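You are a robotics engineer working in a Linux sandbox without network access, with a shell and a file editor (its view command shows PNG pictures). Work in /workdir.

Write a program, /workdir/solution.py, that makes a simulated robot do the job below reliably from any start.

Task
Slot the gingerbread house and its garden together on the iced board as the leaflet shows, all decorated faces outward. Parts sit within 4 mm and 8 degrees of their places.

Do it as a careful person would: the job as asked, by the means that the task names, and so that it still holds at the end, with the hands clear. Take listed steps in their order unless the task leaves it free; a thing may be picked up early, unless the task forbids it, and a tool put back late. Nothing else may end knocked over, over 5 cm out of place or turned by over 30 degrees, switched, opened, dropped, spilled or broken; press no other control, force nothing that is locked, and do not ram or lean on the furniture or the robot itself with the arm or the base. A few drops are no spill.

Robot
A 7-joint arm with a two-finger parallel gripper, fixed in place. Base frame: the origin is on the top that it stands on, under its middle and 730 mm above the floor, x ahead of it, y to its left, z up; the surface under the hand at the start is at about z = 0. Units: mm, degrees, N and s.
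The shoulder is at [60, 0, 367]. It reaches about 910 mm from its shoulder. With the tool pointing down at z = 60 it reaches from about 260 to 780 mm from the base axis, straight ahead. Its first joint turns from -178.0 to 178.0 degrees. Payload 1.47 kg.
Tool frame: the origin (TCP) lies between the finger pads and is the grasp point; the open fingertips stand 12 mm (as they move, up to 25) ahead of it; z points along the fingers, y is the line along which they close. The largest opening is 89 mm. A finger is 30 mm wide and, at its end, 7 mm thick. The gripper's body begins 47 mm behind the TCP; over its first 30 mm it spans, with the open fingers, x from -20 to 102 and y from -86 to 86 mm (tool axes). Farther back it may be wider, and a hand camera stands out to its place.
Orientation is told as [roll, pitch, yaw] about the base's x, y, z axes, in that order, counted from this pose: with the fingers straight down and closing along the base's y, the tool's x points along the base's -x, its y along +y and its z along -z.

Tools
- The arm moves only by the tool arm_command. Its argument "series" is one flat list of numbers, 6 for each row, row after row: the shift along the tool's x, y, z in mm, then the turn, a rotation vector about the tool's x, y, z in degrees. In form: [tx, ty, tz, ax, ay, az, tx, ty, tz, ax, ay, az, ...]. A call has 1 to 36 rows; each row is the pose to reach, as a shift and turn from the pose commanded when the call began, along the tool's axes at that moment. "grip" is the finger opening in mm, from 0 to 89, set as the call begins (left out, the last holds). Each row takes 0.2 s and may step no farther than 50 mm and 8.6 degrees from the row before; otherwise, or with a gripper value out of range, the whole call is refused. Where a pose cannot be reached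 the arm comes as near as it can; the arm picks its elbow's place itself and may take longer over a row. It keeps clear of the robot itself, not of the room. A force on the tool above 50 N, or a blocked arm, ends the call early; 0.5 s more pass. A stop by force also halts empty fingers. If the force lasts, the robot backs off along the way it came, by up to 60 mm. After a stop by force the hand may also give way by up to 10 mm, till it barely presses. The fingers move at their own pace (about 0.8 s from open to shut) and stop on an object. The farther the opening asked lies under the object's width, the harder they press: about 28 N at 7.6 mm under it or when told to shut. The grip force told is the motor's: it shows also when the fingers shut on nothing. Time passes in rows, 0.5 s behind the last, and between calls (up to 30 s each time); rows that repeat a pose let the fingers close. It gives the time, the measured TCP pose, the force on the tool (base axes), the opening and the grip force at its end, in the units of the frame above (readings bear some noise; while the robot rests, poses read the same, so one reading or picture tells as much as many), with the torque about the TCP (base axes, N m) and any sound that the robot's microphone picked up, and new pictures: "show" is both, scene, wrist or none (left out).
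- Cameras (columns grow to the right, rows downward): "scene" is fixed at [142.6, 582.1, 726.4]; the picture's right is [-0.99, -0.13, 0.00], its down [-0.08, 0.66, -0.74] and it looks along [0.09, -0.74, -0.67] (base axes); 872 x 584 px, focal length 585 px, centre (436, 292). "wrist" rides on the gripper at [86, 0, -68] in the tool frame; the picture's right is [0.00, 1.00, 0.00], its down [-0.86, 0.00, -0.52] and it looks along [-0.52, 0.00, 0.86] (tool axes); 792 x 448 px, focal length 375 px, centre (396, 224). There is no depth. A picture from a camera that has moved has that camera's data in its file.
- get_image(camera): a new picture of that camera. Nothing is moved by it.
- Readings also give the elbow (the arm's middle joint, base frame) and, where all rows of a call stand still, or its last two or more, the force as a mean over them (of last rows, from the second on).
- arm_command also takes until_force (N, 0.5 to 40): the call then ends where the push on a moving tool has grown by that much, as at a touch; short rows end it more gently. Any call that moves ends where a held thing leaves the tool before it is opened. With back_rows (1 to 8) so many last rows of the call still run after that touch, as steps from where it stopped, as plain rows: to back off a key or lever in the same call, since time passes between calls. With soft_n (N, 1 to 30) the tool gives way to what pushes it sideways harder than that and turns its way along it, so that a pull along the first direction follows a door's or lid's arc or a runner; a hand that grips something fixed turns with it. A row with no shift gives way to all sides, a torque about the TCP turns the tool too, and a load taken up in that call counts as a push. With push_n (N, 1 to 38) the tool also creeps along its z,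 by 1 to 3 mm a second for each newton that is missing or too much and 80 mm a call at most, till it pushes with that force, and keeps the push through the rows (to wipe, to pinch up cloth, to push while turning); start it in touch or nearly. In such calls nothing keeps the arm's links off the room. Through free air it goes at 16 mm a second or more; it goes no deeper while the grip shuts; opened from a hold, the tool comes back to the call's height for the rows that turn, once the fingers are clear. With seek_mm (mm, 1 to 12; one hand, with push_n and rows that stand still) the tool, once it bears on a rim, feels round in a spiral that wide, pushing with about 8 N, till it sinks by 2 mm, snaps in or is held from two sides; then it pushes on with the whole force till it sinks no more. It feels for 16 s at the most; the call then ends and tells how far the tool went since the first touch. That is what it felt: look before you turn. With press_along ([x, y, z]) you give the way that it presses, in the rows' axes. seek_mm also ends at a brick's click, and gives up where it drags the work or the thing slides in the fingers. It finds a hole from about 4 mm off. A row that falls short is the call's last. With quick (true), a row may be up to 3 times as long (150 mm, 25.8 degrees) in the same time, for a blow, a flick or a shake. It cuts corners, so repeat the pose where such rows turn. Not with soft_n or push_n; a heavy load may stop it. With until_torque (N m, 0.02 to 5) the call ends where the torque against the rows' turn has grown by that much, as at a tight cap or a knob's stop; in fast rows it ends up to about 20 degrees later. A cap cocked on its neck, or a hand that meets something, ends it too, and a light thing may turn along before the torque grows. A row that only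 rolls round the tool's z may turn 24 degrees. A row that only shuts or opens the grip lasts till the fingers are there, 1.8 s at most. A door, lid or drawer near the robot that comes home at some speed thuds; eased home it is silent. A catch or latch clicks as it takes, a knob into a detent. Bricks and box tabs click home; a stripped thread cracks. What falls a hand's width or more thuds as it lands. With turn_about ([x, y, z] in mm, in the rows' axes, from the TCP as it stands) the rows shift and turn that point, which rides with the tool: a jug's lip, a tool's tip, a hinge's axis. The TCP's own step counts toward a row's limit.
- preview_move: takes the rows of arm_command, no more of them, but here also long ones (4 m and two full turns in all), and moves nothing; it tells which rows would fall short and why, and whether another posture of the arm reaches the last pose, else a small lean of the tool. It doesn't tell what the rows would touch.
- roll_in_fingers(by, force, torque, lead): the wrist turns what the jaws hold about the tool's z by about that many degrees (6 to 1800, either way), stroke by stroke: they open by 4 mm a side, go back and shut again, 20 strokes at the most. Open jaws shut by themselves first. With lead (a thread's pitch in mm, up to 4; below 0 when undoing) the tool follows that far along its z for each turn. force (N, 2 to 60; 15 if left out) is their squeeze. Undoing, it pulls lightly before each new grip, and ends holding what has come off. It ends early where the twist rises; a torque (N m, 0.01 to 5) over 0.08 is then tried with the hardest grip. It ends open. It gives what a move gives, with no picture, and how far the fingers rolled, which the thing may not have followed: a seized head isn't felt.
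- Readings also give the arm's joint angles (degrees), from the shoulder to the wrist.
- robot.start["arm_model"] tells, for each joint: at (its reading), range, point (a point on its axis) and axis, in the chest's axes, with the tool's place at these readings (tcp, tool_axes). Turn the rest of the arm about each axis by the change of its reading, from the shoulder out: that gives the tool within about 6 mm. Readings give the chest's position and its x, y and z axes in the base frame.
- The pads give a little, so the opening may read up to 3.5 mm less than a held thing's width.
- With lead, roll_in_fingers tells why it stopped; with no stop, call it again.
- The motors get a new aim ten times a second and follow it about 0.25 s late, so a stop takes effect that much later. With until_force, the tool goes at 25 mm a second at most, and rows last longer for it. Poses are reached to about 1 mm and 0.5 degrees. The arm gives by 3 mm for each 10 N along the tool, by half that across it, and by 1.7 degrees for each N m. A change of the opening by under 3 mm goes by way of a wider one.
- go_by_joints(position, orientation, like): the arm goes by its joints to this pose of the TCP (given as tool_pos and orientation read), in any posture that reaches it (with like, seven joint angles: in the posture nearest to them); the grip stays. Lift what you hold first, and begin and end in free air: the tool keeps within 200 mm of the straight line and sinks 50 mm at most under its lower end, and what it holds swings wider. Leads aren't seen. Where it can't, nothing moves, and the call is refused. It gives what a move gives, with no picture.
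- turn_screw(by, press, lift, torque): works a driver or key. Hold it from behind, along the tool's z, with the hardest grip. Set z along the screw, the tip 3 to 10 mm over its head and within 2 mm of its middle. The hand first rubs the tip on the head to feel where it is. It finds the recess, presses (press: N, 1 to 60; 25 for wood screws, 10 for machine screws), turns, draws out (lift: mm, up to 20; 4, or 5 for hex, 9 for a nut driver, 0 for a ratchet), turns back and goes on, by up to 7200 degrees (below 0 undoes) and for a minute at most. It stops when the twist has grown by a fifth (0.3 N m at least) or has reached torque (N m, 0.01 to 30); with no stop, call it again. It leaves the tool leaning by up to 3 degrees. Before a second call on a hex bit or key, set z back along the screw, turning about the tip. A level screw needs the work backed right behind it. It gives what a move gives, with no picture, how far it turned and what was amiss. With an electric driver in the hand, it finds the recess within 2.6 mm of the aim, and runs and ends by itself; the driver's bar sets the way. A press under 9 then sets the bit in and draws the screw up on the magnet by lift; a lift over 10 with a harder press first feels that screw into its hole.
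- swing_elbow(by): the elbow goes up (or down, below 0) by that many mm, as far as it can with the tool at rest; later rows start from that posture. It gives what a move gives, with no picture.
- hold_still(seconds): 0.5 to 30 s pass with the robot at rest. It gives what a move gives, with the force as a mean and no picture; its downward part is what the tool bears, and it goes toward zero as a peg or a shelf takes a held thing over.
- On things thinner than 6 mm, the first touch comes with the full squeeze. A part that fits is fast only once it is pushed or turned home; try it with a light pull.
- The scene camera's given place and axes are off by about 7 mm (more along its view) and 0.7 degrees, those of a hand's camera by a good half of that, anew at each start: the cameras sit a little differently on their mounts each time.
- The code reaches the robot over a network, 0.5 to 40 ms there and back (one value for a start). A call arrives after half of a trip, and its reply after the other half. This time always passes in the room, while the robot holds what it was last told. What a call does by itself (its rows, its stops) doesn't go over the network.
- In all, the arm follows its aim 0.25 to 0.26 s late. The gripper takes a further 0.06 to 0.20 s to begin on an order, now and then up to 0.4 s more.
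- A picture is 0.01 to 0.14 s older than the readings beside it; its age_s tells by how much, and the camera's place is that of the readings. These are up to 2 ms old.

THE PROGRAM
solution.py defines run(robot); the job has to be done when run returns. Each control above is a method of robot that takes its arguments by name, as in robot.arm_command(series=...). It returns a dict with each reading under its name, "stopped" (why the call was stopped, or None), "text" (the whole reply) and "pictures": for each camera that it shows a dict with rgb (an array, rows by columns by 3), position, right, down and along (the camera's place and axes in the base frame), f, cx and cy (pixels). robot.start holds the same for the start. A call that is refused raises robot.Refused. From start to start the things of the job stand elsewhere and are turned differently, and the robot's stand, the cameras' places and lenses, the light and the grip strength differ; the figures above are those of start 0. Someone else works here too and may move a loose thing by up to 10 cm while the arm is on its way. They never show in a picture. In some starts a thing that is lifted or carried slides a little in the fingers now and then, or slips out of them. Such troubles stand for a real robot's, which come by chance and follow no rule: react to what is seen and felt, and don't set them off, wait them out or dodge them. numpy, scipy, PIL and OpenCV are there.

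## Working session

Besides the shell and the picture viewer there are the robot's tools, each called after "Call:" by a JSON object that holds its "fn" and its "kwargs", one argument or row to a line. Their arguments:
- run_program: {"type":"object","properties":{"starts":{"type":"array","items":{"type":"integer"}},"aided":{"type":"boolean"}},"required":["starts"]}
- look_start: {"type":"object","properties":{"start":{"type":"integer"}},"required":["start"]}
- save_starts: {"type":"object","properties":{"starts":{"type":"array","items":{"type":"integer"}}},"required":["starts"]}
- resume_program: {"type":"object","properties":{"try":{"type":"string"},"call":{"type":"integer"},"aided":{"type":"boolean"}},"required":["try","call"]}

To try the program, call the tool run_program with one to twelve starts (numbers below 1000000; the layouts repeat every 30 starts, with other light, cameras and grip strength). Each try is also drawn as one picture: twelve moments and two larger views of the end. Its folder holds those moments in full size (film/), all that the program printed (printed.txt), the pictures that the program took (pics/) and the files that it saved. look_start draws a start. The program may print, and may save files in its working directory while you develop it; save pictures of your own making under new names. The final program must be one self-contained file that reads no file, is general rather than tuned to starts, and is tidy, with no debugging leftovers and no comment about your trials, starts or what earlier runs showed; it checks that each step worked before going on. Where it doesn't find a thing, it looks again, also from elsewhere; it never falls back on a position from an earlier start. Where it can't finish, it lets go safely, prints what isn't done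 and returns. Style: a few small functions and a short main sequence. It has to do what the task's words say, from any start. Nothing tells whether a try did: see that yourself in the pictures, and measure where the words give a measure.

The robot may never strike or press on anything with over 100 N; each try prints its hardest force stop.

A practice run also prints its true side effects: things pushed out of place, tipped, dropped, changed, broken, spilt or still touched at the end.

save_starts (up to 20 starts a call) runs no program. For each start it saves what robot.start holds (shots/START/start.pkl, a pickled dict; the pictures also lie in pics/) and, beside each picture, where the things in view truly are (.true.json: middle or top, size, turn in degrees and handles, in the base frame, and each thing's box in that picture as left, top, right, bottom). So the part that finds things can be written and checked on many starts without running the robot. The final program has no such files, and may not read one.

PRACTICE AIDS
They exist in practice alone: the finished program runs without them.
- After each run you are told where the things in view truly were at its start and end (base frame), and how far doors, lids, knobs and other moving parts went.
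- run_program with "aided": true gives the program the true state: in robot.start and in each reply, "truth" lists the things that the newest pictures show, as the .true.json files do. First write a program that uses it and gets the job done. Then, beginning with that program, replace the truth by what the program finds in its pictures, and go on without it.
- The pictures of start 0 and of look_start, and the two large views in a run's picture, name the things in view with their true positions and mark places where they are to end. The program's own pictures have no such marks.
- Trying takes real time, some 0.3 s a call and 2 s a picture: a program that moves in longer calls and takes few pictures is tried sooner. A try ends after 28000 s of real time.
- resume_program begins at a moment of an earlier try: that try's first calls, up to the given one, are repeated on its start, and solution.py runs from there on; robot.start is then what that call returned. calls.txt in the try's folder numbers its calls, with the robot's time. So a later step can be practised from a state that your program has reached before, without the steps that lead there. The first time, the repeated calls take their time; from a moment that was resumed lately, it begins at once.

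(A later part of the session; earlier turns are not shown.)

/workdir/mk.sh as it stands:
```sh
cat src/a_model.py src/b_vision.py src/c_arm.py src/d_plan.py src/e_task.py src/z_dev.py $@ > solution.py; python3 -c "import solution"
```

```bash
cd /workdir && cat src/c_arm.py src/d_plan.py
```

```text
# ---------------------------------------------------------------- the arm

SHOULDER = np.array([60.0, 0.0, 367.0])
FINGERS_DOWN = pose(pitch=180)
WRIST, FINGERTIP = 247.0, 25.0     # behind and ahead of the TCP
RING = 330.0                       # the wrist's radius while the arm swings or the hand turns
CRUISE = 310.0                     # the TCP's height while it does
SLACK = 7.0                        # by how much the open fingers are wider than a part
BRISK = 45.0                       # mm a row


class Trouble(Exception):
    """A step did not work."""


def tool_pose(reply):
    return pose(*reply["tool_pos"], *reply["orientation"]) @ FINGERS_DOWN


def to_polar(tool):
    """The wrist's azimuth, radius and height, and the tool's lean, roll and yaw against that azimuth."""
    wrist = apply(tool, [0, 0, -WRIST]) - SHOULDER * [1, 1, 0]
    lean, roll, yaw = Rotation.from_matrix((tool @ FINGERS_DOWN)[:3, :3]).as_euler("yxz", degrees=True)
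    return np.array([heading(wrist), norm(wrist[:2]), wrist[2], lean, roll, (yaw - heading(wrist)) % 360])


def from_polar(azimuth, radius, height, lean=0.0, roll=0.0, yaw=180.0):
    """At yaw 180 the camera is on the outside, and the last joint in the middle of its range."""
    return (pose(*SHOULDER[:2], yaw=azimuth) @ pose(radius, 0, height, roll=roll, yaw=yaw)
            @ pose(pitch=lean) @ FINGERS_DOWN @ pose(z=WRIST))


def raised(tool, height):
    """The pose lifted till the TCP is at that height, or as far as the arm reaches."""
    _, radius, wrist_height = to_polar(tool)[:3]
    ceiling = SHOULDER[2] + np.sqrt(max(705 ** 2 - radius ** 2, 0))
    return shifted(tool, [0, 0, max(0, min(height - tool[2, 3], ceiling - wrist_height))])


def line(start, end, step=BRISK):
    """Poses along the straight way from start (left out) to end."""
    twist = to_twist(inv(start) @ end)
    count = int(max(1, np.ceil(norm(twist[:3]) / step), np.ceil(norm(twist[3:]) / 8)))
    return [start @ from_twist(twist * (i + 1) / count) for i in range(count)]


def arc(start, end):
    """Poses from one polar form (left out) to another; the lean changes late, which is easier on a hanging roof."""
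    def spread(count):
        return [from_polar(*start + (end - start) * t ** np.array([1, 1, 1, 2, 1, 1])) for t in np.linspace(0, 1, count)]

    rough = spread(11)
    count = 10 * max(max(norm(t[:3]) / 42, norm(t[3:]) / 7.5)
                     for t in (to_twist(inv(a) @ b) for a, b in zip(rough, rough[1:])))
    return spread(int(count) + 2)[1:]


def route(start, target, height=CRUISE, turn=0):
    """The legs of the way up to that height, around the base and down to the target."""
    up, over = raised(start, height), raised(target, height)
    first, last = to_polar(up), to_polar(over)
    last[5] += turn
    stops = [first, last]
    if abs(last[0] - first[0]) > 30 or abs(last[5] - first[5]) > 40:
        for azimuth, yaw in (first[::5], last[::5]):
            form = to_polar(raised(from_polar(azimuth, RING, first[2], first[3]), height))
            stops.insert(-1, np.r_[form[:5], np.clip(yaw, 30, 330)])
    return [line(start, up), *(arc(a, b) for a, b in zip(stops, stops[1:])), line(over, target)]


class Arm:
    def __init__(self, robot):
        self.robot = robot
        self.note(robot.start)

    def note(self, reply):
        self.reply, self.at = reply, tool_pose(reply)
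        return reply

    def follow(self, path, step=BRISK, **options):
        """Runs along the poses; tells whether it got to the last one without a stop."""
        path = [p for a, b in zip([self.at, *path], path) for p in line(a, b, step)] + path[-1:]
        for first in range(0, len(path), 36):
            rows = [to_twist(inv(self.at) @ p) for p in path[first:first + 36]]
            self.note(self.robot.arm_command(series=np.ravel(rows).tolist(), **options))
            if self.reply["stopped"] or norm(to_twist(inv(self.at) @ path[first:first + 36][-1])) > 6:
                return False
        return True

    def rise(self, height, step=BRISK):
        return self.follow([shifted(self.at, [0, 0, height])], step)

    def settle(self, target):
        """Takes out what a move has left of its error."""
        for _ in range(3):
            error = to_twist(inv(self.at) @ target)
            if norm(error[:3]) < 0.35 and norm(error[3:]) < 0.25:
                break
            self.follow([target])

    def travel(self, target):
        """The empty hand's way to a target; on a long one the elbow is brought back on top."""
        legs = route(self.at, target)
        if len(legs) > 3:
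            self.follow(sum(legs[:3], []))
            if abs(self.reply["joint angles"][2]) > 8:
                self.swing_to(legs[2][-1])
            legs = legs[3:]
        return self.follow(sum(legs, []))

    def swing_to(self, target):
        """By the joints, into the posture with the elbow on top."""
        azimuth, *_, yaw = to_polar(target)
        angles = Rotation.from_matrix((target @ FINGERS_DOWN)[:3, :3]).as_euler("xyz", degrees=True)
        try:
            self.note(self.robot.go_by_joints(position=target[:3, 3].tolist(), orientation=angles.tolist(),
                                              like=[azimuth, 0, 0, 120, 0, 60, 180 - yaw]))
        except self.robot.Refused:
            self.follow(arc(to_polar(self.at), to_polar(target)))

    def reaches(self, legs):
        """Asks the robot whether it could run along these legs."""
        stride = int(np.ceil(sum(map(len, legs)) / (36 - len(legs))))
        rows = [to_twist(inv(self.at) @ p) for leg in legs for p in leg[::-stride][::-1]]
        try:
            return "would fall short" not in self.robot.preview_move(series=np.ravel(rows).tolist())["text"]
        except self.robot.Refused:
            return False

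    def grip(self, opening):
        return self.note(self.robot.arm_command(series=[0.0] * 6, grip=opening))

    def squeeze(self):
        return self.note(self.robot.arm_command(series=[0.0] * 6))["grip_force"]

    def pinch(self, width, force):
        """Closes on a biscuit with about that force; tells whether one is held.

        The fingers land anywhere within a millimetre of the opening asked, and asking for more than a
        millimetre under the width brings a squeeze that breaks it. So it takes several gentle goes.
        """
        free = width + 1.5
        for attempt in range(50):
            reply = self.grip(max(width - 0.75, free - 0.8))
            free = min(free, reply["grip_width"])
            enough = force * (1 - attempt / 80)
            log("    pinch", reply["grip_width"], reply["grip_force"])
            if free < width - 1.1 and reply["grip_force"] < 1:
                return False
            if reply["grip_force"] > enough and reply["grip_force"] + self.squeeze() > 2 * enough:
                return True
            self.grip(width + 4 + 0.37 * attempt % 2)
        return False

    def look(self):
        self.note(self.robot.arm_command(series=[0.0] * 6, show="wrist"))
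        fingers = [(finger(side, self.reply["grip_width"]), self.at, -np.inf) for side in (-1, 1)]
        return View(self.reply["pictures"]["wrist"], fingers)


# ---------------------------------------------------------------- planning a transfer

# The hand as boxes in the tool frame: x from, x to, half its y, z from, z to. The first five open with the fingers.
HAND = np.array([(-15, 15, 14, -18, 25), (-11, 11, 21, -18, 15), (-10, 10, 32, -47, -18), (-10, 10, 45, -47, -27),
                 (-10, 10, 60, -60, -33), (-20, 20, 55, -77, -47), (-37, 37, 55, -160, -77),
                 (-62, 105, 20, -120, -82), (65, 105, 45, -100, -47), (-48, 48, 48, -290, -160)], float)
PLINTH = slab(145, 178, 60, 110, 10).points + [-7, 68, 0]
HALF_TURN = pose(yaw=180)


@dataclass
class Plan:
    grasp: np.ndarray           # the tool's pose in the part's frame
    seat: np.ndarray            # where the part goes
    way_out: list               # the part's poses against its old seat
    way_in: list                # and against its new one, from hovering to seated
    cost: float = 0.0
    width: float = THICKNESS
    force: float = 2.9
    height: float = CRUISE
    step: float = BRISK
    turn: float = 0.0           # a full turn more or less, where the last joint needs it

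    def legs(self, start, source, stand):
        """The whole way of the tool, for a part that stands at source."""
        out = [source @ p @ self.grasp for p in (pose(), *self.way_out)]
        into = [stand.place @ self.seat @ p @ self.grasp for p in self.way_in]
        return [*route(start, shifted(out[0], [0, 0, 100]), 0), out[:1], out[1:],
                *route(out[-1], into[0], self.height, self.turn), into]


def upright_plans(part, seats, travel):
    """Ways to take a part by its top and to lower it into one of the seats."""
    ways = [pose(z=16)], [pose(z=travel + 50), pose(z=travel + 3), pose()]
    for seat in seats:
        for side in (0, 180):
            for lean in range(-50, 51, 5):
                tip = pose(z=part.height - part.depth, pitch=lean)
                camera_low = max(0, lean * (1 if side else -1) - 10)
                yield Plan(tip @ pose(z=FINGERTIP, yaw=side) @ FINGERS_DOWN, seat, *ways,
                           cost=0.1 * abs(lean) + 0.3 * camera_low)
            if part.outline is FENCE:
                for lean in range(0, 36, 5):
                    tip = pose(z=24, yaw=side + 90) @ pose(pitch=lean)
                    yield Plan(tip @ pose(z=FINGERTIP - 4) @ FINGERS_DOWN, seat, *ways, cost=12 + 0.1 * lean, width=60)


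def roof_plans(part, end):
    """Ways to lay a roof on the house, held by the overhang at one end (1 or -1 along its x).

    A pinch so far off the middle cannot hold it upright. So it is pivoted on its far corner till it hangs,
    and brought in flatter than the gables till its far hole rests on its tab.
    """
    flip = pose(yaw=90 - 90 * end)
    grasp = flip @ pose(66, 0, 48, pitch=33) @ pose(z=FINGERTIP) @ FINGERS_DOWN
    way_out = [flip @ pose(slide - 75, 0, lift, pitch=-tilt) @ pose(75) @ flip for tilt, slide, lift in
               ((2, 0.1, 0), (5.5, 0.8, 0), (10, 15, 0), (18, 45, 0), (26, 70, 0), (34, 92, 0), (42, 112, 0),
                (50, 130, 0), (54, 130, 16), (62, 190, 110))]
    hole = pose(-49 * end, 4, 68)
    way_in = [hole @ pose(along * end, -gap, up, roll=-flatter, yaw=-raised_end * end) @ inv(hole)
              for flatter, raised_end, gap, along, up in
              ((16, 8, 75, 0, 20), (12, 8, 15, -2, 1), (10, 8, 8.5, -2, 0.5), (10, 8, 8.5, 2, 0.5), (4, 6, 4, 0, 0),
               (0, 5.5, 2, -1.5, 0), (0, 4.7, 2, -1.5, 0), (0, 4.7, 2, 2, 0), (0, 3, 1, 0, 0), (0, 0, 0, 0, 0))]
    for turn in (0, 360, -360):
        yield Plan(grasp, part.goal, way_out, way_in, force=4.4, height=365, step=22, turn=turn)


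def clearance(tool, points, width):
    """The gap between the hand, opened for a part of that width, and the nearest of the points."""
    x, y, z = apply(inv(tool), points).T[:, :, None]
    half = HAND[:, 2] + (width - THICKNESS) / 2 * (np.arange(len(HAND)) < 5)
    gaps = np.array([np.maximum(HAND[:, 0] - x, x - HAND[:, 1]), abs(y) - half,
                     np.maximum(HAND[:, 3] - z, z - HAND[:, 4])])
    return (norm(np.maximum(gaps, 0), axis=0) + np.minimum(gaps.max(axis=0), 0)).min()


def ease(tool):
    """How far a pose lies inside the arm's reach, roughly in mm."""
    _, radius, height, _, _, yaw = to_polar(tool)
    return min((radius - 195) / 2, (710 - np.hypot(radius, min(height - SHOULDER[2], 0) or
                                                   height + 110 - SHOULDER[2])) / 2, 170 - abs(yaw - 180))


def ranked(plans, part, stand, parts):
    """The plans in which the hand meets no other part, those with the most room at both ends first."""
    others = np.vstack([apply(p.stand.place @ p.seat, p.solid.points[::2]) for p in parts if p is not part and p.stand])
    scored = []
    for plan in plans:
        tools = part.stand.place @ part.seat @ plan.grasp, stand.place @ plan.seat @ plan.grasp
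        gap, plinth_gap = (min(clearance(tool, points, plan.width) for tool in tools) for points in (others, PLINTH))
        if gap > 0:
            scored.append((min(15, 3 * gap, 3 * plinth_gap, *map(ease, tools)) - plan.cost, plan))
    return [plan for _, plan in sorted(scored, key=lambda entry: -entry[0])]
```

```bash
cd /workdir && cat src/e_task.py src/z_dev.py res.py
```

```text
# ---------------------------------------------------------------- the job

def overview(stand, yaw=180):
    """A pose from which the wrist camera takes in a whole stand."""
    offset = stand.place[:2, 3] - SHOULDER[:2]
    lean = np.clip((norm(offset) - 400) / 12, 0, 25) if yaw == 180 else 10
    radius = norm(offset) + (38 - 9 * lean) * (yaw == 180)
    return from_polar(heading(offset), np.clip(radius, 225, 640), 540, lean, 0, yaw)


class Builder:
    def __init__(self, robot):
        self.arm = Arm(robot)
        self.stands, self.parts = make_kit()
        self.board = self.stands[0]
        self.eyes = Eyes(self.stands, self.parts)
        self.held, self.hold = None, None    # the part in the fingers and its pose in the tool frame

    def survey(self):
        """Finds the board and the racks, and calibrates the wrist camera on them."""
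        arm, views = self.arm, []
        arm.follow([raised(arm.at, 400)])
        for azimuth in np.array([-66, -22, 22, 66]) * (1 if arm.at[1, 3] < 0 else -1):
            arm.swing_to(from_polar(azimuth, 248, 647, lean=33))
            views.append(arm.look())
        for stand in self.stands:
            self.eyes.search(views, stand)
        arm.grip(THICKNESS + SLACK)
        for stand in sorted(self.stands, key=lambda s: norm(s.place[:2, 3] - arm.at[:2, 3])):
            for yaw in (90, 180, 270) if stand is self.board else (180,):
                arm.travel(overview(stand, yaw))
                views.append(arm.look())
        self.eyes.fit(views, self.stands, (14, 7, 3, 2.5), calibrate=True)
        log("survey", to_twist(self.eyes.mount), [self.eyes.agreement(views[4:], s) for s in self.stands])

    def look(self):
        """A picture in which a held part does not count as scenery."""
        view = self.arm.look()
        if self.held:
            view.hidden.append((self.held.solid, self.arm.at @ self.hold, -np.inf))
        return view

    def sight(self, stand):
        """Corrects a stand's place from one picture, and gives that picture if it was there."""
        view, before = self.look(), stand.place
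        self.eyes.fit([view], [stand], (6, 3, 2.5))
        share = self.eyes.agreement([view], stand)
        log("  sight", stand.name, share, to_twist(inv(before) @ stand.place)[[0, 1, 5]])
        if self.held:
            log("  held", self.held, self.arm.at @ self.hold, self.eyes.fit_held(view, self.held, self.arm.at, self.hold))
        if share < 0.55:
            stand.place = before
            return None
        return view

    def find_again(self, stand):
        views = []
        for yaw in (180, 90, 270):
            self.arm.travel(overview(stand, yaw))
            views.append(self.look())
            before = stand.place
            self.eyes.search(views, stand)
            self.eyes.fit(views, [stand], (3, 2.5))
            log("  find again", stand.name, self.eyes.agreement(views, stand), to_twist(inv(before) @ stand.place)[[0, 1, 5]])
            if self.eyes.agreement(views, stand) > 0.65:
                return
            stand.place = before
        raise Trouble(f"the {stand.name} is not to be found")

    def approach(self, part, stand, plans):
        """Hovers over the part, ready to follow the best of the plans that the arm can reach."""
        def hover(plan):
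            self.arm.travel(shifted(part.stand.place @ part.seat @ plan.grasp, [0, 0, 100]))

        plans = ranked(plans, part, stand, self.parts)
        hover(plans[0])
        for index, plan in enumerate(plans[:40]):
            if self.arm.reaches(plan.legs(self.arm.at, part.stand.place @ part.seat, stand)):
                break
        else:
            raise Trouble(f"the arm does not reach the {part.name} and its place")
        log(part.name, "plan", index, "lean", to_polar(plan.grasp)[3:5], plan.width, plan.turn)
        if plan is not plans[0]:
            hover(plan)
        self.arm.grip(plan.width + SLACK)
        if not self.sight(part.stand):
            self.find_again(part.stand)
            return self.approach(part, stand, plans)
        return plan

    def pick(self, part, plan):
        arm, source = self.arm, part.stand.place @ part.seat
        target = source @ plan.grasp
        arm.follow([shifted(target, [0, 0, 70])])
        if not arm.follow([target], 5, until_force=3.5):
            raise Trouble(f"the fingers met something above the {part.name}")
        arm.settle(target)
        if not arm.pinch(plan.width, plan.force):
            raise Trouble(f"the fingers get no hold of the {part.name}")
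        log("  grasp", to_twist(inv(target) @ arm.at), arm.reply["grip_force"])
        stand, part.stand, self.held, self.hold = part.stand, None, part, inv(arm.at) @ source
        self.sight(stand)
        arm.follow([source @ p @ inv(self.hold) for p in plan.way_out], 5)
        self.sight(stand)

    def insert(self, part, stand, plan):
        arm = self.arm

        def tools():
            return [stand.place @ plan.seat @ p @ inv(self.hold) for p in plan.way_in]

        arm.follow(sum(route(arm.at, tools()[0], plan.height, plan.turn), []), plan.step)
        if not self.sight(stand):
            self.find_again(stand)
            arm.follow(sum(route(arm.at, tools()[0], plan.height, plan.turn), []), plan.step)
            self.sight(stand)
        arm.follow(tools()[1:2], 5, until_force=4)
        arm.settle(tools()[1])
        done = arm.follow(tools()[2:], 2, until_force=4)
        log("  insert", done, to_twist(inv(stand.place @ plan.seat) @ arm.at @ self.hold), arm.reply["contact_force"])
        self.sight(stand)
        if not done:
            raise Trouble(f"the {part.name} does not go in")
        arm.grip(plan.width + SLACK - 2)
        part.stand, part.seat, self.held = stand, plan.seat, None
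        if plan.step < BRISK:
            arm.follow([arm.at @ pose(z=-60)], 5, until_force=4)
        arm.rise(40, 10)
        arm.rise(60)
        view = self.sight(stand)
        if view:
            log("  placed", part, stand.place @ plan.seat, self.eyes.agreement([view], stand, [(part.solid, stand.place @ plan.seat, stand.top)]))

    def transfer(self, part, stand, plans):
        plan = self.approach(part, stand, plans)
        self.pick(part, plan)
        self.insert(part, stand, plan)

    def fit_in(self, part):
        if part.outline is ROOF:
            end = 1 if part.goal[1, 0] > 0 else -1
            if part.seat[0, 0] * end < 0:
                self.transfer(part, part.stand, upright_plans(part, [pose(0, 19.5, 6, yaw=180)], 12))
            self.transfer(part, self.board, roof_plans(part, end))
        else:
            seats = [part.goal] + [part.goal @ HALF_TURN] * part.two_faced
            self.transfer(part, self.board, upright_plans(part, seats, part.travel))


def run(robot):
    builder = Builder(robot)
    try:
        builder.survey()
        for part in builder.parts:
            builder.fit_in(part)
    except Trouble as trouble:
        print("Not finished:", trouble)


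import pickle
_LOG=[]; _LOOKS=[]; _B=[]; _STATES=[]; _TRUTH=[None]
RESUME=None
def _fmt(a):
    if isinstance(a,(float,np.floating)): return '%.2f'%a
    if isinstance(a,(list,tuple,np.ndarray)): return '['+' '.join(_fmt(b) for b in a)+']'
    return str(a)
def _versus(part,at):
    c=apply(at,[0,0,part.height/2]); T=[t for t in _TRUTH[0] or [] if t['name']!='iced board' and abs(max(t['size'])-max(part.height,np.ptp(part.outline[:,0])))<12]
    if not T: return '-'
    t=min(T,key=lambda t:norm(t['centre']-c))
    if norm(t['centre']-c)>60: return '-'
    return 'true'+_fmt(np.round((t['centre']-c)@at[:3,:3],1)).replace('0 ',' ').replace('0]',']')+' yaw %.0f tilt %s'%((t['yaw']-heading(at[:,0])+90)%180-90,t['tilt'])
def log(*a):
    a=list(a); b=_B[0]
    if len(a)>2 and isinstance(a[1],Part):
        if a[0]=='  held': a[3]=_fmt(to_twist(pose(z=-15)@a[3][0]@inv(b.hold)@pose(z=15)))+' %.2f F %.1f'%(a[3][1],b.arm.reply['grip_force'])
        a[1:3]=[_versus(a[1],a[2])]
    if a[0]=='    pinch':
        if 'pinch' in _LOG[-1]: _LOG[-1]+=' %.1f/%.1f'%tuple(a[1:]); return
        a=['  pinch %.1f/%.1f'%tuple(a[1:])]
    _LOG.append('%6.1f c%d #%d '%(b.arm.reply['clock'],b.arm.robot.calls,len(_LOOKS))+' '.join(map(_fmt,a)))
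class _Robot:
    def __init__(self,robot): self.r=robot; self.start=robot.start; self.Refused=robot.Refused; self.calls=RESUME['calls'] if RESUME else 0
    def __getattr__(self,name):
        def f(**k):
            self.calls+=1
            r=getattr(self.r,name)(**k); t=r.get('text','')
            if name=='preview_move':
                if 'short' in t: log('  PREVIEW',len(k['series'])//6,t[:170])
                return r
            if r.get('pictures') and r.get('truth'): _TRUTH[0]=r['truth']
            if 'heard' in t: log('  HEARD',t[t.index('heard'):][:60].replace('\n',' '))
            if 'reach' in t or 'short' in t: log('  SHORT',t[:200].replace('\n',' '))
            elif r.get('stopped'): log('  STOP',r['stopped'][:60],r['contact_force'])
            return r
        return f
_init=Builder.__init__
def _i(self,robot): _init(self,robot); _B.append(self)
Builder.__init__=_i
def _state(b):
    return dict(places=[s.place for s in b.stands],parts=[(b.stands.index(p.stand) if p.stand else None,p.seat) for p in b.parts],load=b.hold if b.held else None,mount=b.eyes.mount,wood=b.eyes.wood,calls=b.arm.robot.calls)
_look=Arm.look
def _l(self,*a,**k):
    v=_look(self,*a,**k); b=_B[0]
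    _LOOKS.append(dict(_state(b),at=self.at,grip=self.reply['grip_width'],q=self.reply['joint angles'],pic={c:{k:x for k,x in p.items() if k!='rgb'} for c,p in self.reply['pictures'].items()},truth=self.reply.get('truth')))
    return v
Arm.look=_l
_survey=Builder.survey
def _s(b):
    if not RESUME: return _survey(b)
    for s,p in zip(b.stands,RESUME['places']): s.place=np.array(p)
    for p,(k,seat) in zip(b.parts,RESUME['parts']): p.stand=b.stands[k]; p.seat=np.array(seat)
    b.eyes.mount=np.array(RESUME['mount']); b.eyes.wood=RESUME['wood']; log('resumed')
Builder.survey=_s
_fit_in=Builder.fit_in
STOP_AT=99
def _f(b,part):
    k=b.parts.index(part)
    if RESUME and k<RESUME['next']: return
    _STATES.append(dict(_state(b),next=k))
    if k>=STOP_AT: raise SystemExit
    return _fit_in(b,part)
Builder.fit_in=_f
_run=run
def run(robot):
    try: _run(_Robot(robot))
    except SystemExit: pass
    finally:
        open('log.txt','w').write('\n'.join(_LOG)+'\n'); pickle.dump(_LOOKS,open('looks.pkl','wb')); pickle.dump(_STATES,open('states.pkl','wb'))
        print('clock',_B[0].arm.reply['clock'],'last:',_LOG[-1][:150] if _LOG else '')
import sys,pickle,numpy as np
S=[s for s in pickle.load(open(f'runs/{sys.argv[1]}/states.pkl','rb')) if s['next']==int(sys.argv[2])][0]
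def lit(x):
    if isinstance(x,np.ndarray): return x.tolist()
    if isinstance(x,np.floating): return float(x)
    if isinstance(x,(list,tuple)): return [lit(y) for y in x]
    if isinstance(x,dict): return {k:lit(v) for k,v in x.items()}
    return x
open('src/x_resume.py','w').write('RESUME=%r\n'%lit(S)+('STOP_AT=%s\n'%sys.argv[3] if len(sys.argv)>3 else '')); print('call',S['calls'])
```

```bash
cd /workdir && sh mk.sh && ls runs | tail -5 && cat rd.py dev.py sheet.py
```

```text
021_start1
021_start2
021_start3
021_start4
022_start20
exec(open('dev.py').read())
import glob,os
def looks(run):
    L=pickle.load(open(f'runs/{run}/looks.pkl','rb'))
    for cam in ('wrist','scene'):
        fs=sorted(glob.glob(f'runs/{run}/pics/*_{cam}.png'),key=lambda f:int(os.path.basename(f).split('_')[0]))[1:]
        for l,f in zip([l for l in L if cam in l['pic']],fs): l['pic'][cam]['file']=f
    return [None]+L
def img(l,cam='wrist'): return cv2.imread(l['pic'][cam]['file'])[...,::-1]
def bright(i,g=1.6): return np.clip(i*g,0,255).astype('u1')
import pickle,numpy as np,cv2,time
from sheet import sheet
for f in ('a_model','b_vision','c_arm'): exec(open(f'src/{f}.py').read())
BIGP=[(GABLE,0,97.5,6),(GABLE,0,58.5,6),(ROOF,0,19.5,6),(ROOF,0,-19.5,6),(WALL,0,-58.5,7),(WALL,0,-97.5,7)]
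SMALLP=[(RIDGE,0,72,6),(POINTED,-85,24,6),(POINTED,0,24,6),(FORKED,85,24,7),(FORKED,85,-24,7),(MAN,-85,-24,6),(SNOWMAN,0,-24,6),(FENCE,-85,-72,7),(FENCE,0,-72,7),(CHIMNEY,85,-72,6)]
def load(s):
    L,F,TT=pickle.load(open(f'runs/015_start{s}/log.pkl','rb'))
    F={'board':F['board'],'big':F['big']@pose(y=-58.5),'small':F['small']@pose(y=-72)}
    V=[]
    for l in L:
        v=View(l['pic'],[(finger(k,l['grip']),l['at'],-np.inf) for k in (-1,1)]); v.tag=l['tag']; v.at=l['at']; V.append(v)
    return V,F
def overlay(v,image,gain=1.6,k=1):
    im=cv2.resize(np.clip(v.rgb*gain,0,255).astype('u1'),None,fx=3,fy=3,interpolation=cv2.INTER_CUBIC)
    im=np.roll(im,(-1,-1),(0,1))
    e=(image!=np.roll(image,1,0))|(image!=np.roll(image,1,1))
    im[e]=(0,255,255); return im
import pickle,sys,cv2,numpy as np
def sheet(ims,name,cols=2,scale=1.0):
    ims=[cv2.resize(i,None,fx=scale,fy=scale,interpolation=cv2.INTER_AREA) if scale!=1 else i for i in ims]
    h=max(i.shape[0] for i in ims); w=max(i.shape[1] for i in ims)
    rows=(len(ims)+cols-1)//cols
    S=np.zeros((rows*h,cols*w,3),np.uint8)
    for k,i in enumerate(ims): S[k//cols*h:k//cols*h+i.shape[0],k%cols*w:k%cols*w+i.shape[1]]=i
    cv2.imwrite(name,S[...,::-1])
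```

Call:
{"fn": "run_program", "kwargs": {
  "starts": [17,19,16,0,26],
  "aided": true
}}

```text
start 17: the program ran to its end; ended at 103 s after 59 calls; force stops 0; side effects: ginger wall1 is still touched; picture: runs/023_start17/film.png
truly, at the start (base frame, mm): iced board middle [405.0, 73.0, 10.0], turned -139.0 degrees; ridge biscuit middle [287.0, -291.0, 36.0], turned -119.0 degrees; door gable middle [689.0, 231.0, 63.0], turned -135.0 degrees; window gable middle [717.0, 203.0, 63.0], turned -135.0 degrees; chimney biscuit middle [120.0, -295.0, 36.0], turned -119.0 degrees; gingerbread man middle [245.0, -170.0, 44.0], turned -119.0 degrees; snowman biscuit middle [203.0, -244.0, 45.0], turned -119.0 degrees; wall biscuit middle [579.0, 342.0, 43.0], turned -135.0 degrees; roof biscuit middle [634.0, 286.0, 56.0], turned -135.0 degrees; forked tree biscuit middle [162.0, -318.0, 47.0], turned -119.0 degrees; pointed tree biscuit middle [287.0, -194.0, 51.0], turned -119.0 degrees; fence biscuit middle [203.0, -146.0, 30.0], turned -119.0 degrees; wall biscuit middle [607.0, 314.0, 43.0], turned -135.0 degrees; roof biscuit middle [662.0, 259.0, 56.0], turned -135.0 degrees; forked tree biscuit middle [203.0, -342.0, 47.0], turned -119.0 degrees; pointed tree biscuit middle [245.0, -268.0, 51.0], turned -119.0 degrees
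truly, at the end (base frame, mm): iced board middle [405.0, 73.0, 10.0], turned -139.0 degrees; door gable middle [689.0, 231.0, 63.0], turned -135.0 degrees; window gable middle [717.0, 203.0, 63.0], turned -135.0 degrees; chimney biscuit middle [120.0, -295.0, 36.0], turned -119.0 degrees; gingerbread man middle [245.0, -170.0, 44.0], turned -119.0 degrees; wall biscuit middle [459.0, 80.0, 44.0], turned 131.0 degrees; roof biscuit middle [634.0, 286.0, 56.0], turned -135.0 degrees; fence biscuit middle [203.0, -146.0, 30.0], turned -119.0 degrees; wall biscuit middle [607.0, 314.0, 43.0], turned -135.0 degrees; roof biscuit middle [662.0, 259.0, 56.0], turned -135.0 degrees; fence biscuit middle [161.0, -221.0, 30.0], turned -119.0 degrees; large biscuit holder middle [648.0, 273.0, 9.0], turned -135.0 degrees; gingerbread house leaflet middle [705.0, -99.0, 133.0], turned -137.0 degrees; small biscuit holder middle [224.0, -256.0, 9.0], turned -119.0 degrees; white pillar middle [732.0, 409.0, 60.0], turned -135.0 degrees; white pillar middle [692.0, 449.0, 60.0], turned -135.0 degrees
Not finished: the left wall does not go in
clock 102.5 last:  102.5 c59 #14   held true[0.1 0.1 0.5] yaw 0 tilt 1 [-1.57 -0.90 0.19 -0.84 0.31 -0.09] 0.97 F 3.9

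start 19: the program ran to its end; ended at 173 s after 108 calls; force stops 0; side effects: ginger wall2 is still touched; picture: runs/023_start19/film.png
truly, at the start (base frame, mm): iced board middle [312.0, 243.0, 10.0], turned -87.0 degrees; ridge biscuit middle [342.0, -93.0, 36.0], turned -94.0 degrees; door gable middle [289.0, 549.0, 63.0], turned -90.0 degrees; window gable middle [328.0, 549.0, 63.0], turned -90.0 degrees; chimney biscuit middle [192.0, -167.0, 36.0], turned -94.0 degrees; gingerbread man middle [252.0, -1.0, 44.0], turned -94.0 degrees; snowman biscuit middle [246.0, -86.0, 45.0], turned -94.0 degrees; wall biscuit middle [133.0, 548.0, 43.0], turned -90.0 degrees; roof biscuit middle [211.0, 549.0, 56.0], turned -90.0 degrees; forked tree biscuit middle [240.0, -171.0, 47.0], turned -94.0 degrees; pointed tree biscuit middle [300.0, -5.0, 51.0], turned -94.0 degrees; fence biscuit middle [204.0, 2.0, 30.0], turned -94.0 degrees; wall biscuit middle [172.0, 549.0, 43.0], turned -90.0 degrees; roof biscuit middle [250.0, 549.0, 56.0], turned -90.0 degrees; forked tree biscuit middle [288.0, -174.0, 47.0], turned -94.0 degrees; pointed tree biscuit middle [294.0, -89.0, 51.0], turned -94.0 degrees
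truly, at the end (base frame, mm): iced board middle [312.0, 243.0, 10.0], turned -87.0 degrees; ridge biscuit middle [342.0, -93.0, 36.0], turned -94.0 degrees; door gable middle [289.0, 549.0, 63.0], turned -90.0 degrees; window gable middle [328.0, 549.0, 63.0], turned -90.0 degrees; chimney biscuit middle [192.0, -167.0, 36.0], turned -94.0 degrees; gingerbread man middle [252.0, -1.0, 44.0], turned -94.0 degrees; snowman biscuit middle [246.0, -86.0, 45.0], turned -94.0 degrees; wall biscuit middle [339.0, 289.0, 44.0], turned -177.0 degrees; roof biscuit middle [211.0, 549.0, 56.0], turned -90.0 degrees; forked tree biscuit middle [240.0, -171.0, 47.0], turned -94.0 degrees; pointed tree biscuit middle [300.0, -5.0, 51.0], turned -94.0 degrees; fence biscuit middle [204.0, 2.0, 30.0], turned -94.0 degrees; wall biscuit middle [346.0, 200.0, 50.0], turned 2.0 degrees; roof biscuit middle [250.0, 549.0, 56.0], turned -90.0 degrees; forked tree biscuit middle [288.0, -174.0, 47.0], turned -94.0 degrees; pointed tree biscuit middle [294.0, -89.0, 51.0], turned -94.0 degrees
Not finished: the right wall does not go in
clock 173.4 last:  173.4 c108 #20   held true[1.8 -0.4 2.8] yaw -1 tilt 2 [-4.56 -0.08 -1.60 0.84 1.29 0.16] 0.91 F 2.5

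start 16: the program ran to its end; ended at 119 s after 68 calls; force stops 0; side effects: ginger wall1 is still touched; picture: runs/023_start16/film.png
truly, at the start (base frame, mm): iced board middle [292.0, 47.0, 10.0], turned -88.0 degrees; ridge biscuit middle [230.0, -322.0, 36.0], turned -104.0 degrees; door gable middle [249.0, 325.0, 63.0], turned -95.0 degrees; window gable middle [288.0, 322.0, 63.0], turned -95.0 degrees; chimney biscuit middle [70.0, -371.0, 36.0], turned -104.0 degrees; gingerbread man middle [157.0, -217.0, 44.0], turned -104.0 degrees; snowman biscuit middle [137.0, -299.0, 45.0], turned -104.0 degrees; roof biscuit middle [172.0, 332.0, 56.0], turned -95.0 degrees; forked tree biscuit middle [117.0, -382.0, 47.0], turned -104.0 degrees; pointed tree biscuit middle [204.0, -228.0, 51.0], turned -104.0 degrees; fence biscuit middle [110.0, -205.0, 30.0], turned -104.0 degrees; roof biscuit middle [211.0, 328.0, 56.0], turned -95.0 degrees; forked tree biscuit middle [163.0, -393.0, 47.0], turned -104.0 degrees; pointed tree biscuit middle [183.0, -311.0, 51.0], turned -104.0 degrees; fence biscuit middle [90.0, -288.0, 30.0], turned -104.0 degrees; gingerbread house leaflet middle [560.0, -52.0, 133.0], turned -89.0 degrees
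truly, at the end (base frame, mm): iced board middle [292.0, 47.0, 10.0], turned -88.0 degrees; ridge biscuit middle [230.0, -322.0, 36.0], turned -104.0 degrees; door gable middle [249.0, 325.0, 63.0], turned -95.0 degrees; window gable middle [288.0, 322.0, 63.0], turned -95.0 degrees; chimney biscuit middle [70.0, -371.0, 36.0], turned -104.0 degrees; gingerbread man middle [157.0, -217.0, 44.0], turned -104.0 degrees; snowman biscuit middle [137.0, -299.0, 45.0], turned -104.0 degrees; wall biscuit middle [322.0, 92.0, 52.0], turned -178.0 degrees; roof biscuit middle [172.0, 332.0, 56.0], turned -95.0 degrees; forked tree biscuit middle [117.0, -382.0, 47.0], turned -104.0 degrees; pointed tree biscuit middle [204.0, -228.0, 51.0], turned -104.0 degrees; fence biscuit middle [110.0, -205.0, 30.0], turned -104.0 degrees; roof biscuit middle [211.0, 328.0, 56.0], turned -95.0 degrees; forked tree biscuit middle [163.0, -393.0, 47.0], turned -104.0 degrees; pointed tree biscuit middle [183.0, -311.0, 51.0], turned -104.0 degrees; fence biscuit middle [90.0, -288.0, 30.0], turned -104.0 degrees
Not finished: the left wall does not go in
clock 119.0 last:  119.0 c68 #14   held true[-0.7 0.0 0.3] yaw 0 tilt 1 [-2.71 0.08 1.85 0.80 -1.10 0.13] 1.00 F 3.6

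start 0: the program ran to its end; ended at 320 s after 211 calls; force stops 0; side effects: ginger front is still touched; picture: runs/023_start0/film.png
truly, at the start (base frame, mm): iced board middle [292.0, -118.0, 10.0], turned -94.0 degrees; ridge biscuit middle [357.0, -483.0, 36.0], turned -110.0 degrees; door gable middle [327.0, 212.0, 63.0], turned -86.0 degrees; window gable middle [366.0, 214.0, 63.0], turned -86.0 degrees; chimney biscuit middle [192.0, -513.0, 36.0], turned -110.0 degrees; gingerbread man middle [296.0, -371.0, 44.0], turned -110.0 degrees; snowman biscuit middle [267.0, -450.0, 45.0], turned -110.0 degrees; wall biscuit middle [171.0, 201.0, 43.0], turned -86.0 degrees; roof biscuit middle [249.0, 206.0, 56.0], turned -86.0 degrees; forked tree biscuit middle [237.0, -530.0, 47.0], turned -110.0 degrees; pointed tree biscuit middle [341.0, -387.0, 51.0], turned -110.0 degrees; fence biscuit middle [251.0, -354.0, 30.0], turned -110.0 degrees; wall biscuit middle [210.0, 204.0, 43.0], turned -86.0 degrees; roof biscuit middle [288.0, 209.0, 56.0], turned -86.0 degrees; forked tree biscuit middle [282.0, -547.0, 47.0], turned -110.0 degrees; pointed tree biscuit middle [312.0, -467.0, 51.0], turned -110.0 degrees
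truly, at the end (base frame, mm): iced board middle [292.0, -118.0, 10.0], turned -94.0 degrees; door gable middle [276.0, -117.0, 76.0], turned -94.0 degrees; window gable middle [367.0, -124.0, 76.0], turned 86.0 degrees; chimney biscuit middle [192.0, -513.0, 36.0], turned -110.0 degrees; snowman biscuit middle [267.0, -450.0, 45.0], turned -110.0 degrees; wall biscuit middle [324.0, -76.0, 44.0], turned 176.0 degrees; roof biscuit middle [249.0, 206.0, 56.0], turned -86.0 degrees; forked tree biscuit middle [237.0, -530.0, 47.0], turned -110.0 degrees; fence biscuit middle [251.0, -354.0, 30.0], turned -110.0 degrees; wall biscuit middle [318.0, -165.0, 44.0], turned -4.0 degrees; roof biscuit middle [288.0, 209.0, 56.0], turned -86.0 degrees; fence biscuit middle [222.0, -434.0, 30.0], turned -110.0 degrees; gingerbread house leaflet middle [580.0, -41.0, 133.0], turned -96.0 degrees; large biscuit holder middle [269.0, 208.0, 9.0], turned -86.0 degrees; small biscuit holder middle [289.0, -459.0, 9.0], turned -110.0 degrees
Not finished: the door gable does not go in
clock 319.6 last:  319.6 c211 #32   held true[0.1 -0.6 -0.1] yaw -0 tilt 1 [-2.72 -1.86 5.92 -1.08 1.03 -0.19] 0.97 F 5.0

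start 26: the program ran to its end; ended at 212 s after 161 calls; force stops 0; side effects: none; picture: runs/023_start26/film.png
truly, at the start (base frame, mm): iced board middle [291.0, -261.0, 10.0], turned -86.0 degrees; ridge biscuit middle [285.0, -595.0, 36.0], turned -74.0 degrees; door gable middle [387.0, 64.0, 63.0], turned -86.0 degrees; window gable middle [425.0, 67.0, 63.0], turned -86.0 degrees; chimney biscuit middle [170.0, -716.0, 36.0], turned -74.0 degrees; gingerbread man middle [170.0, -540.0, 44.0], turned -74.0 degrees; snowman biscuit middle [193.0, -621.0, 45.0], turned -74.0 degrees; wall biscuit middle [231.0, 53.0, 43.0], turned -86.0 degrees; roof biscuit middle [309.0, 59.0, 56.0], turned -86.0 degrees; forked tree biscuit middle [216.0, -703.0, 47.0], turned -74.0 degrees; pointed tree biscuit middle [216.0, -527.0, 51.0], turned -74.0 degrees; fence biscuit middle [123.0, -553.0, 30.0], turned -74.0 degrees; wall biscuit middle [270.0, 56.0, 43.0], turned -86.0 degrees; roof biscuit middle [348.0, 61.0, 56.0], turned -86.0 degrees; forked tree biscuit middle [262.0, -690.0, 47.0], turned -74.0 degrees; pointed tree biscuit middle [239.0, -608.0, 51.0], turned -74.0 degrees
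truly, at the end (base frame, mm): iced board middle [291.0, -261.0, 10.0], turned -86.0 degrees; ridge biscuit middle [285.0, -595.0, 36.0], turned -74.0 degrees; door gable middle [387.0, 64.0, 63.0], turned -86.0 degrees; window gable middle [425.0, 67.0, 63.0], turned -86.0 degrees; chimney biscuit middle [170.0, -716.0, 36.0], turned -74.0 degrees; gingerbread man middle [170.0, -540.0, 44.0], turned -74.0 degrees; snowman biscuit middle [193.0, -621.0, 45.0], turned -74.0 degrees; wall biscuit middle [318.0, -214.0, 44.0], turned -176.0 degrees; roof biscuit middle [309.0, 59.0, 56.0], turned -86.0 degrees; forked tree biscuit middle [216.0, -703.0, 47.0], turned -74.0 degrees; pointed tree biscuit middle [216.0, -527.0, 51.0], turned -74.0 degrees; fence biscuit middle [123.0, -553.0, 30.0], turned -74.0 degrees; wall biscuit middle [324.0, -304.0, 44.0], turned 3.0 degrees; roof biscuit middle [348.0, 61.0, 56.0], turned -86.0 degrees; forked tree biscuit middle [262.0, -690.0, 47.0], turned -74.0 degrees; pointed tree biscuit middle [239.0, -608.0, 51.0], turned -74.0 degrees
Not finished: the arm does not reach the window gable and its place
clock 208.2 last:  208.2 c161 #21   PREVIEW 27 would fall short: row 9, 10, 11, 12, 13, 14, 15, 16, 17, 18, 19 (row 9: joint 2, 7 at its end (1 is at the shoulder); sho
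```

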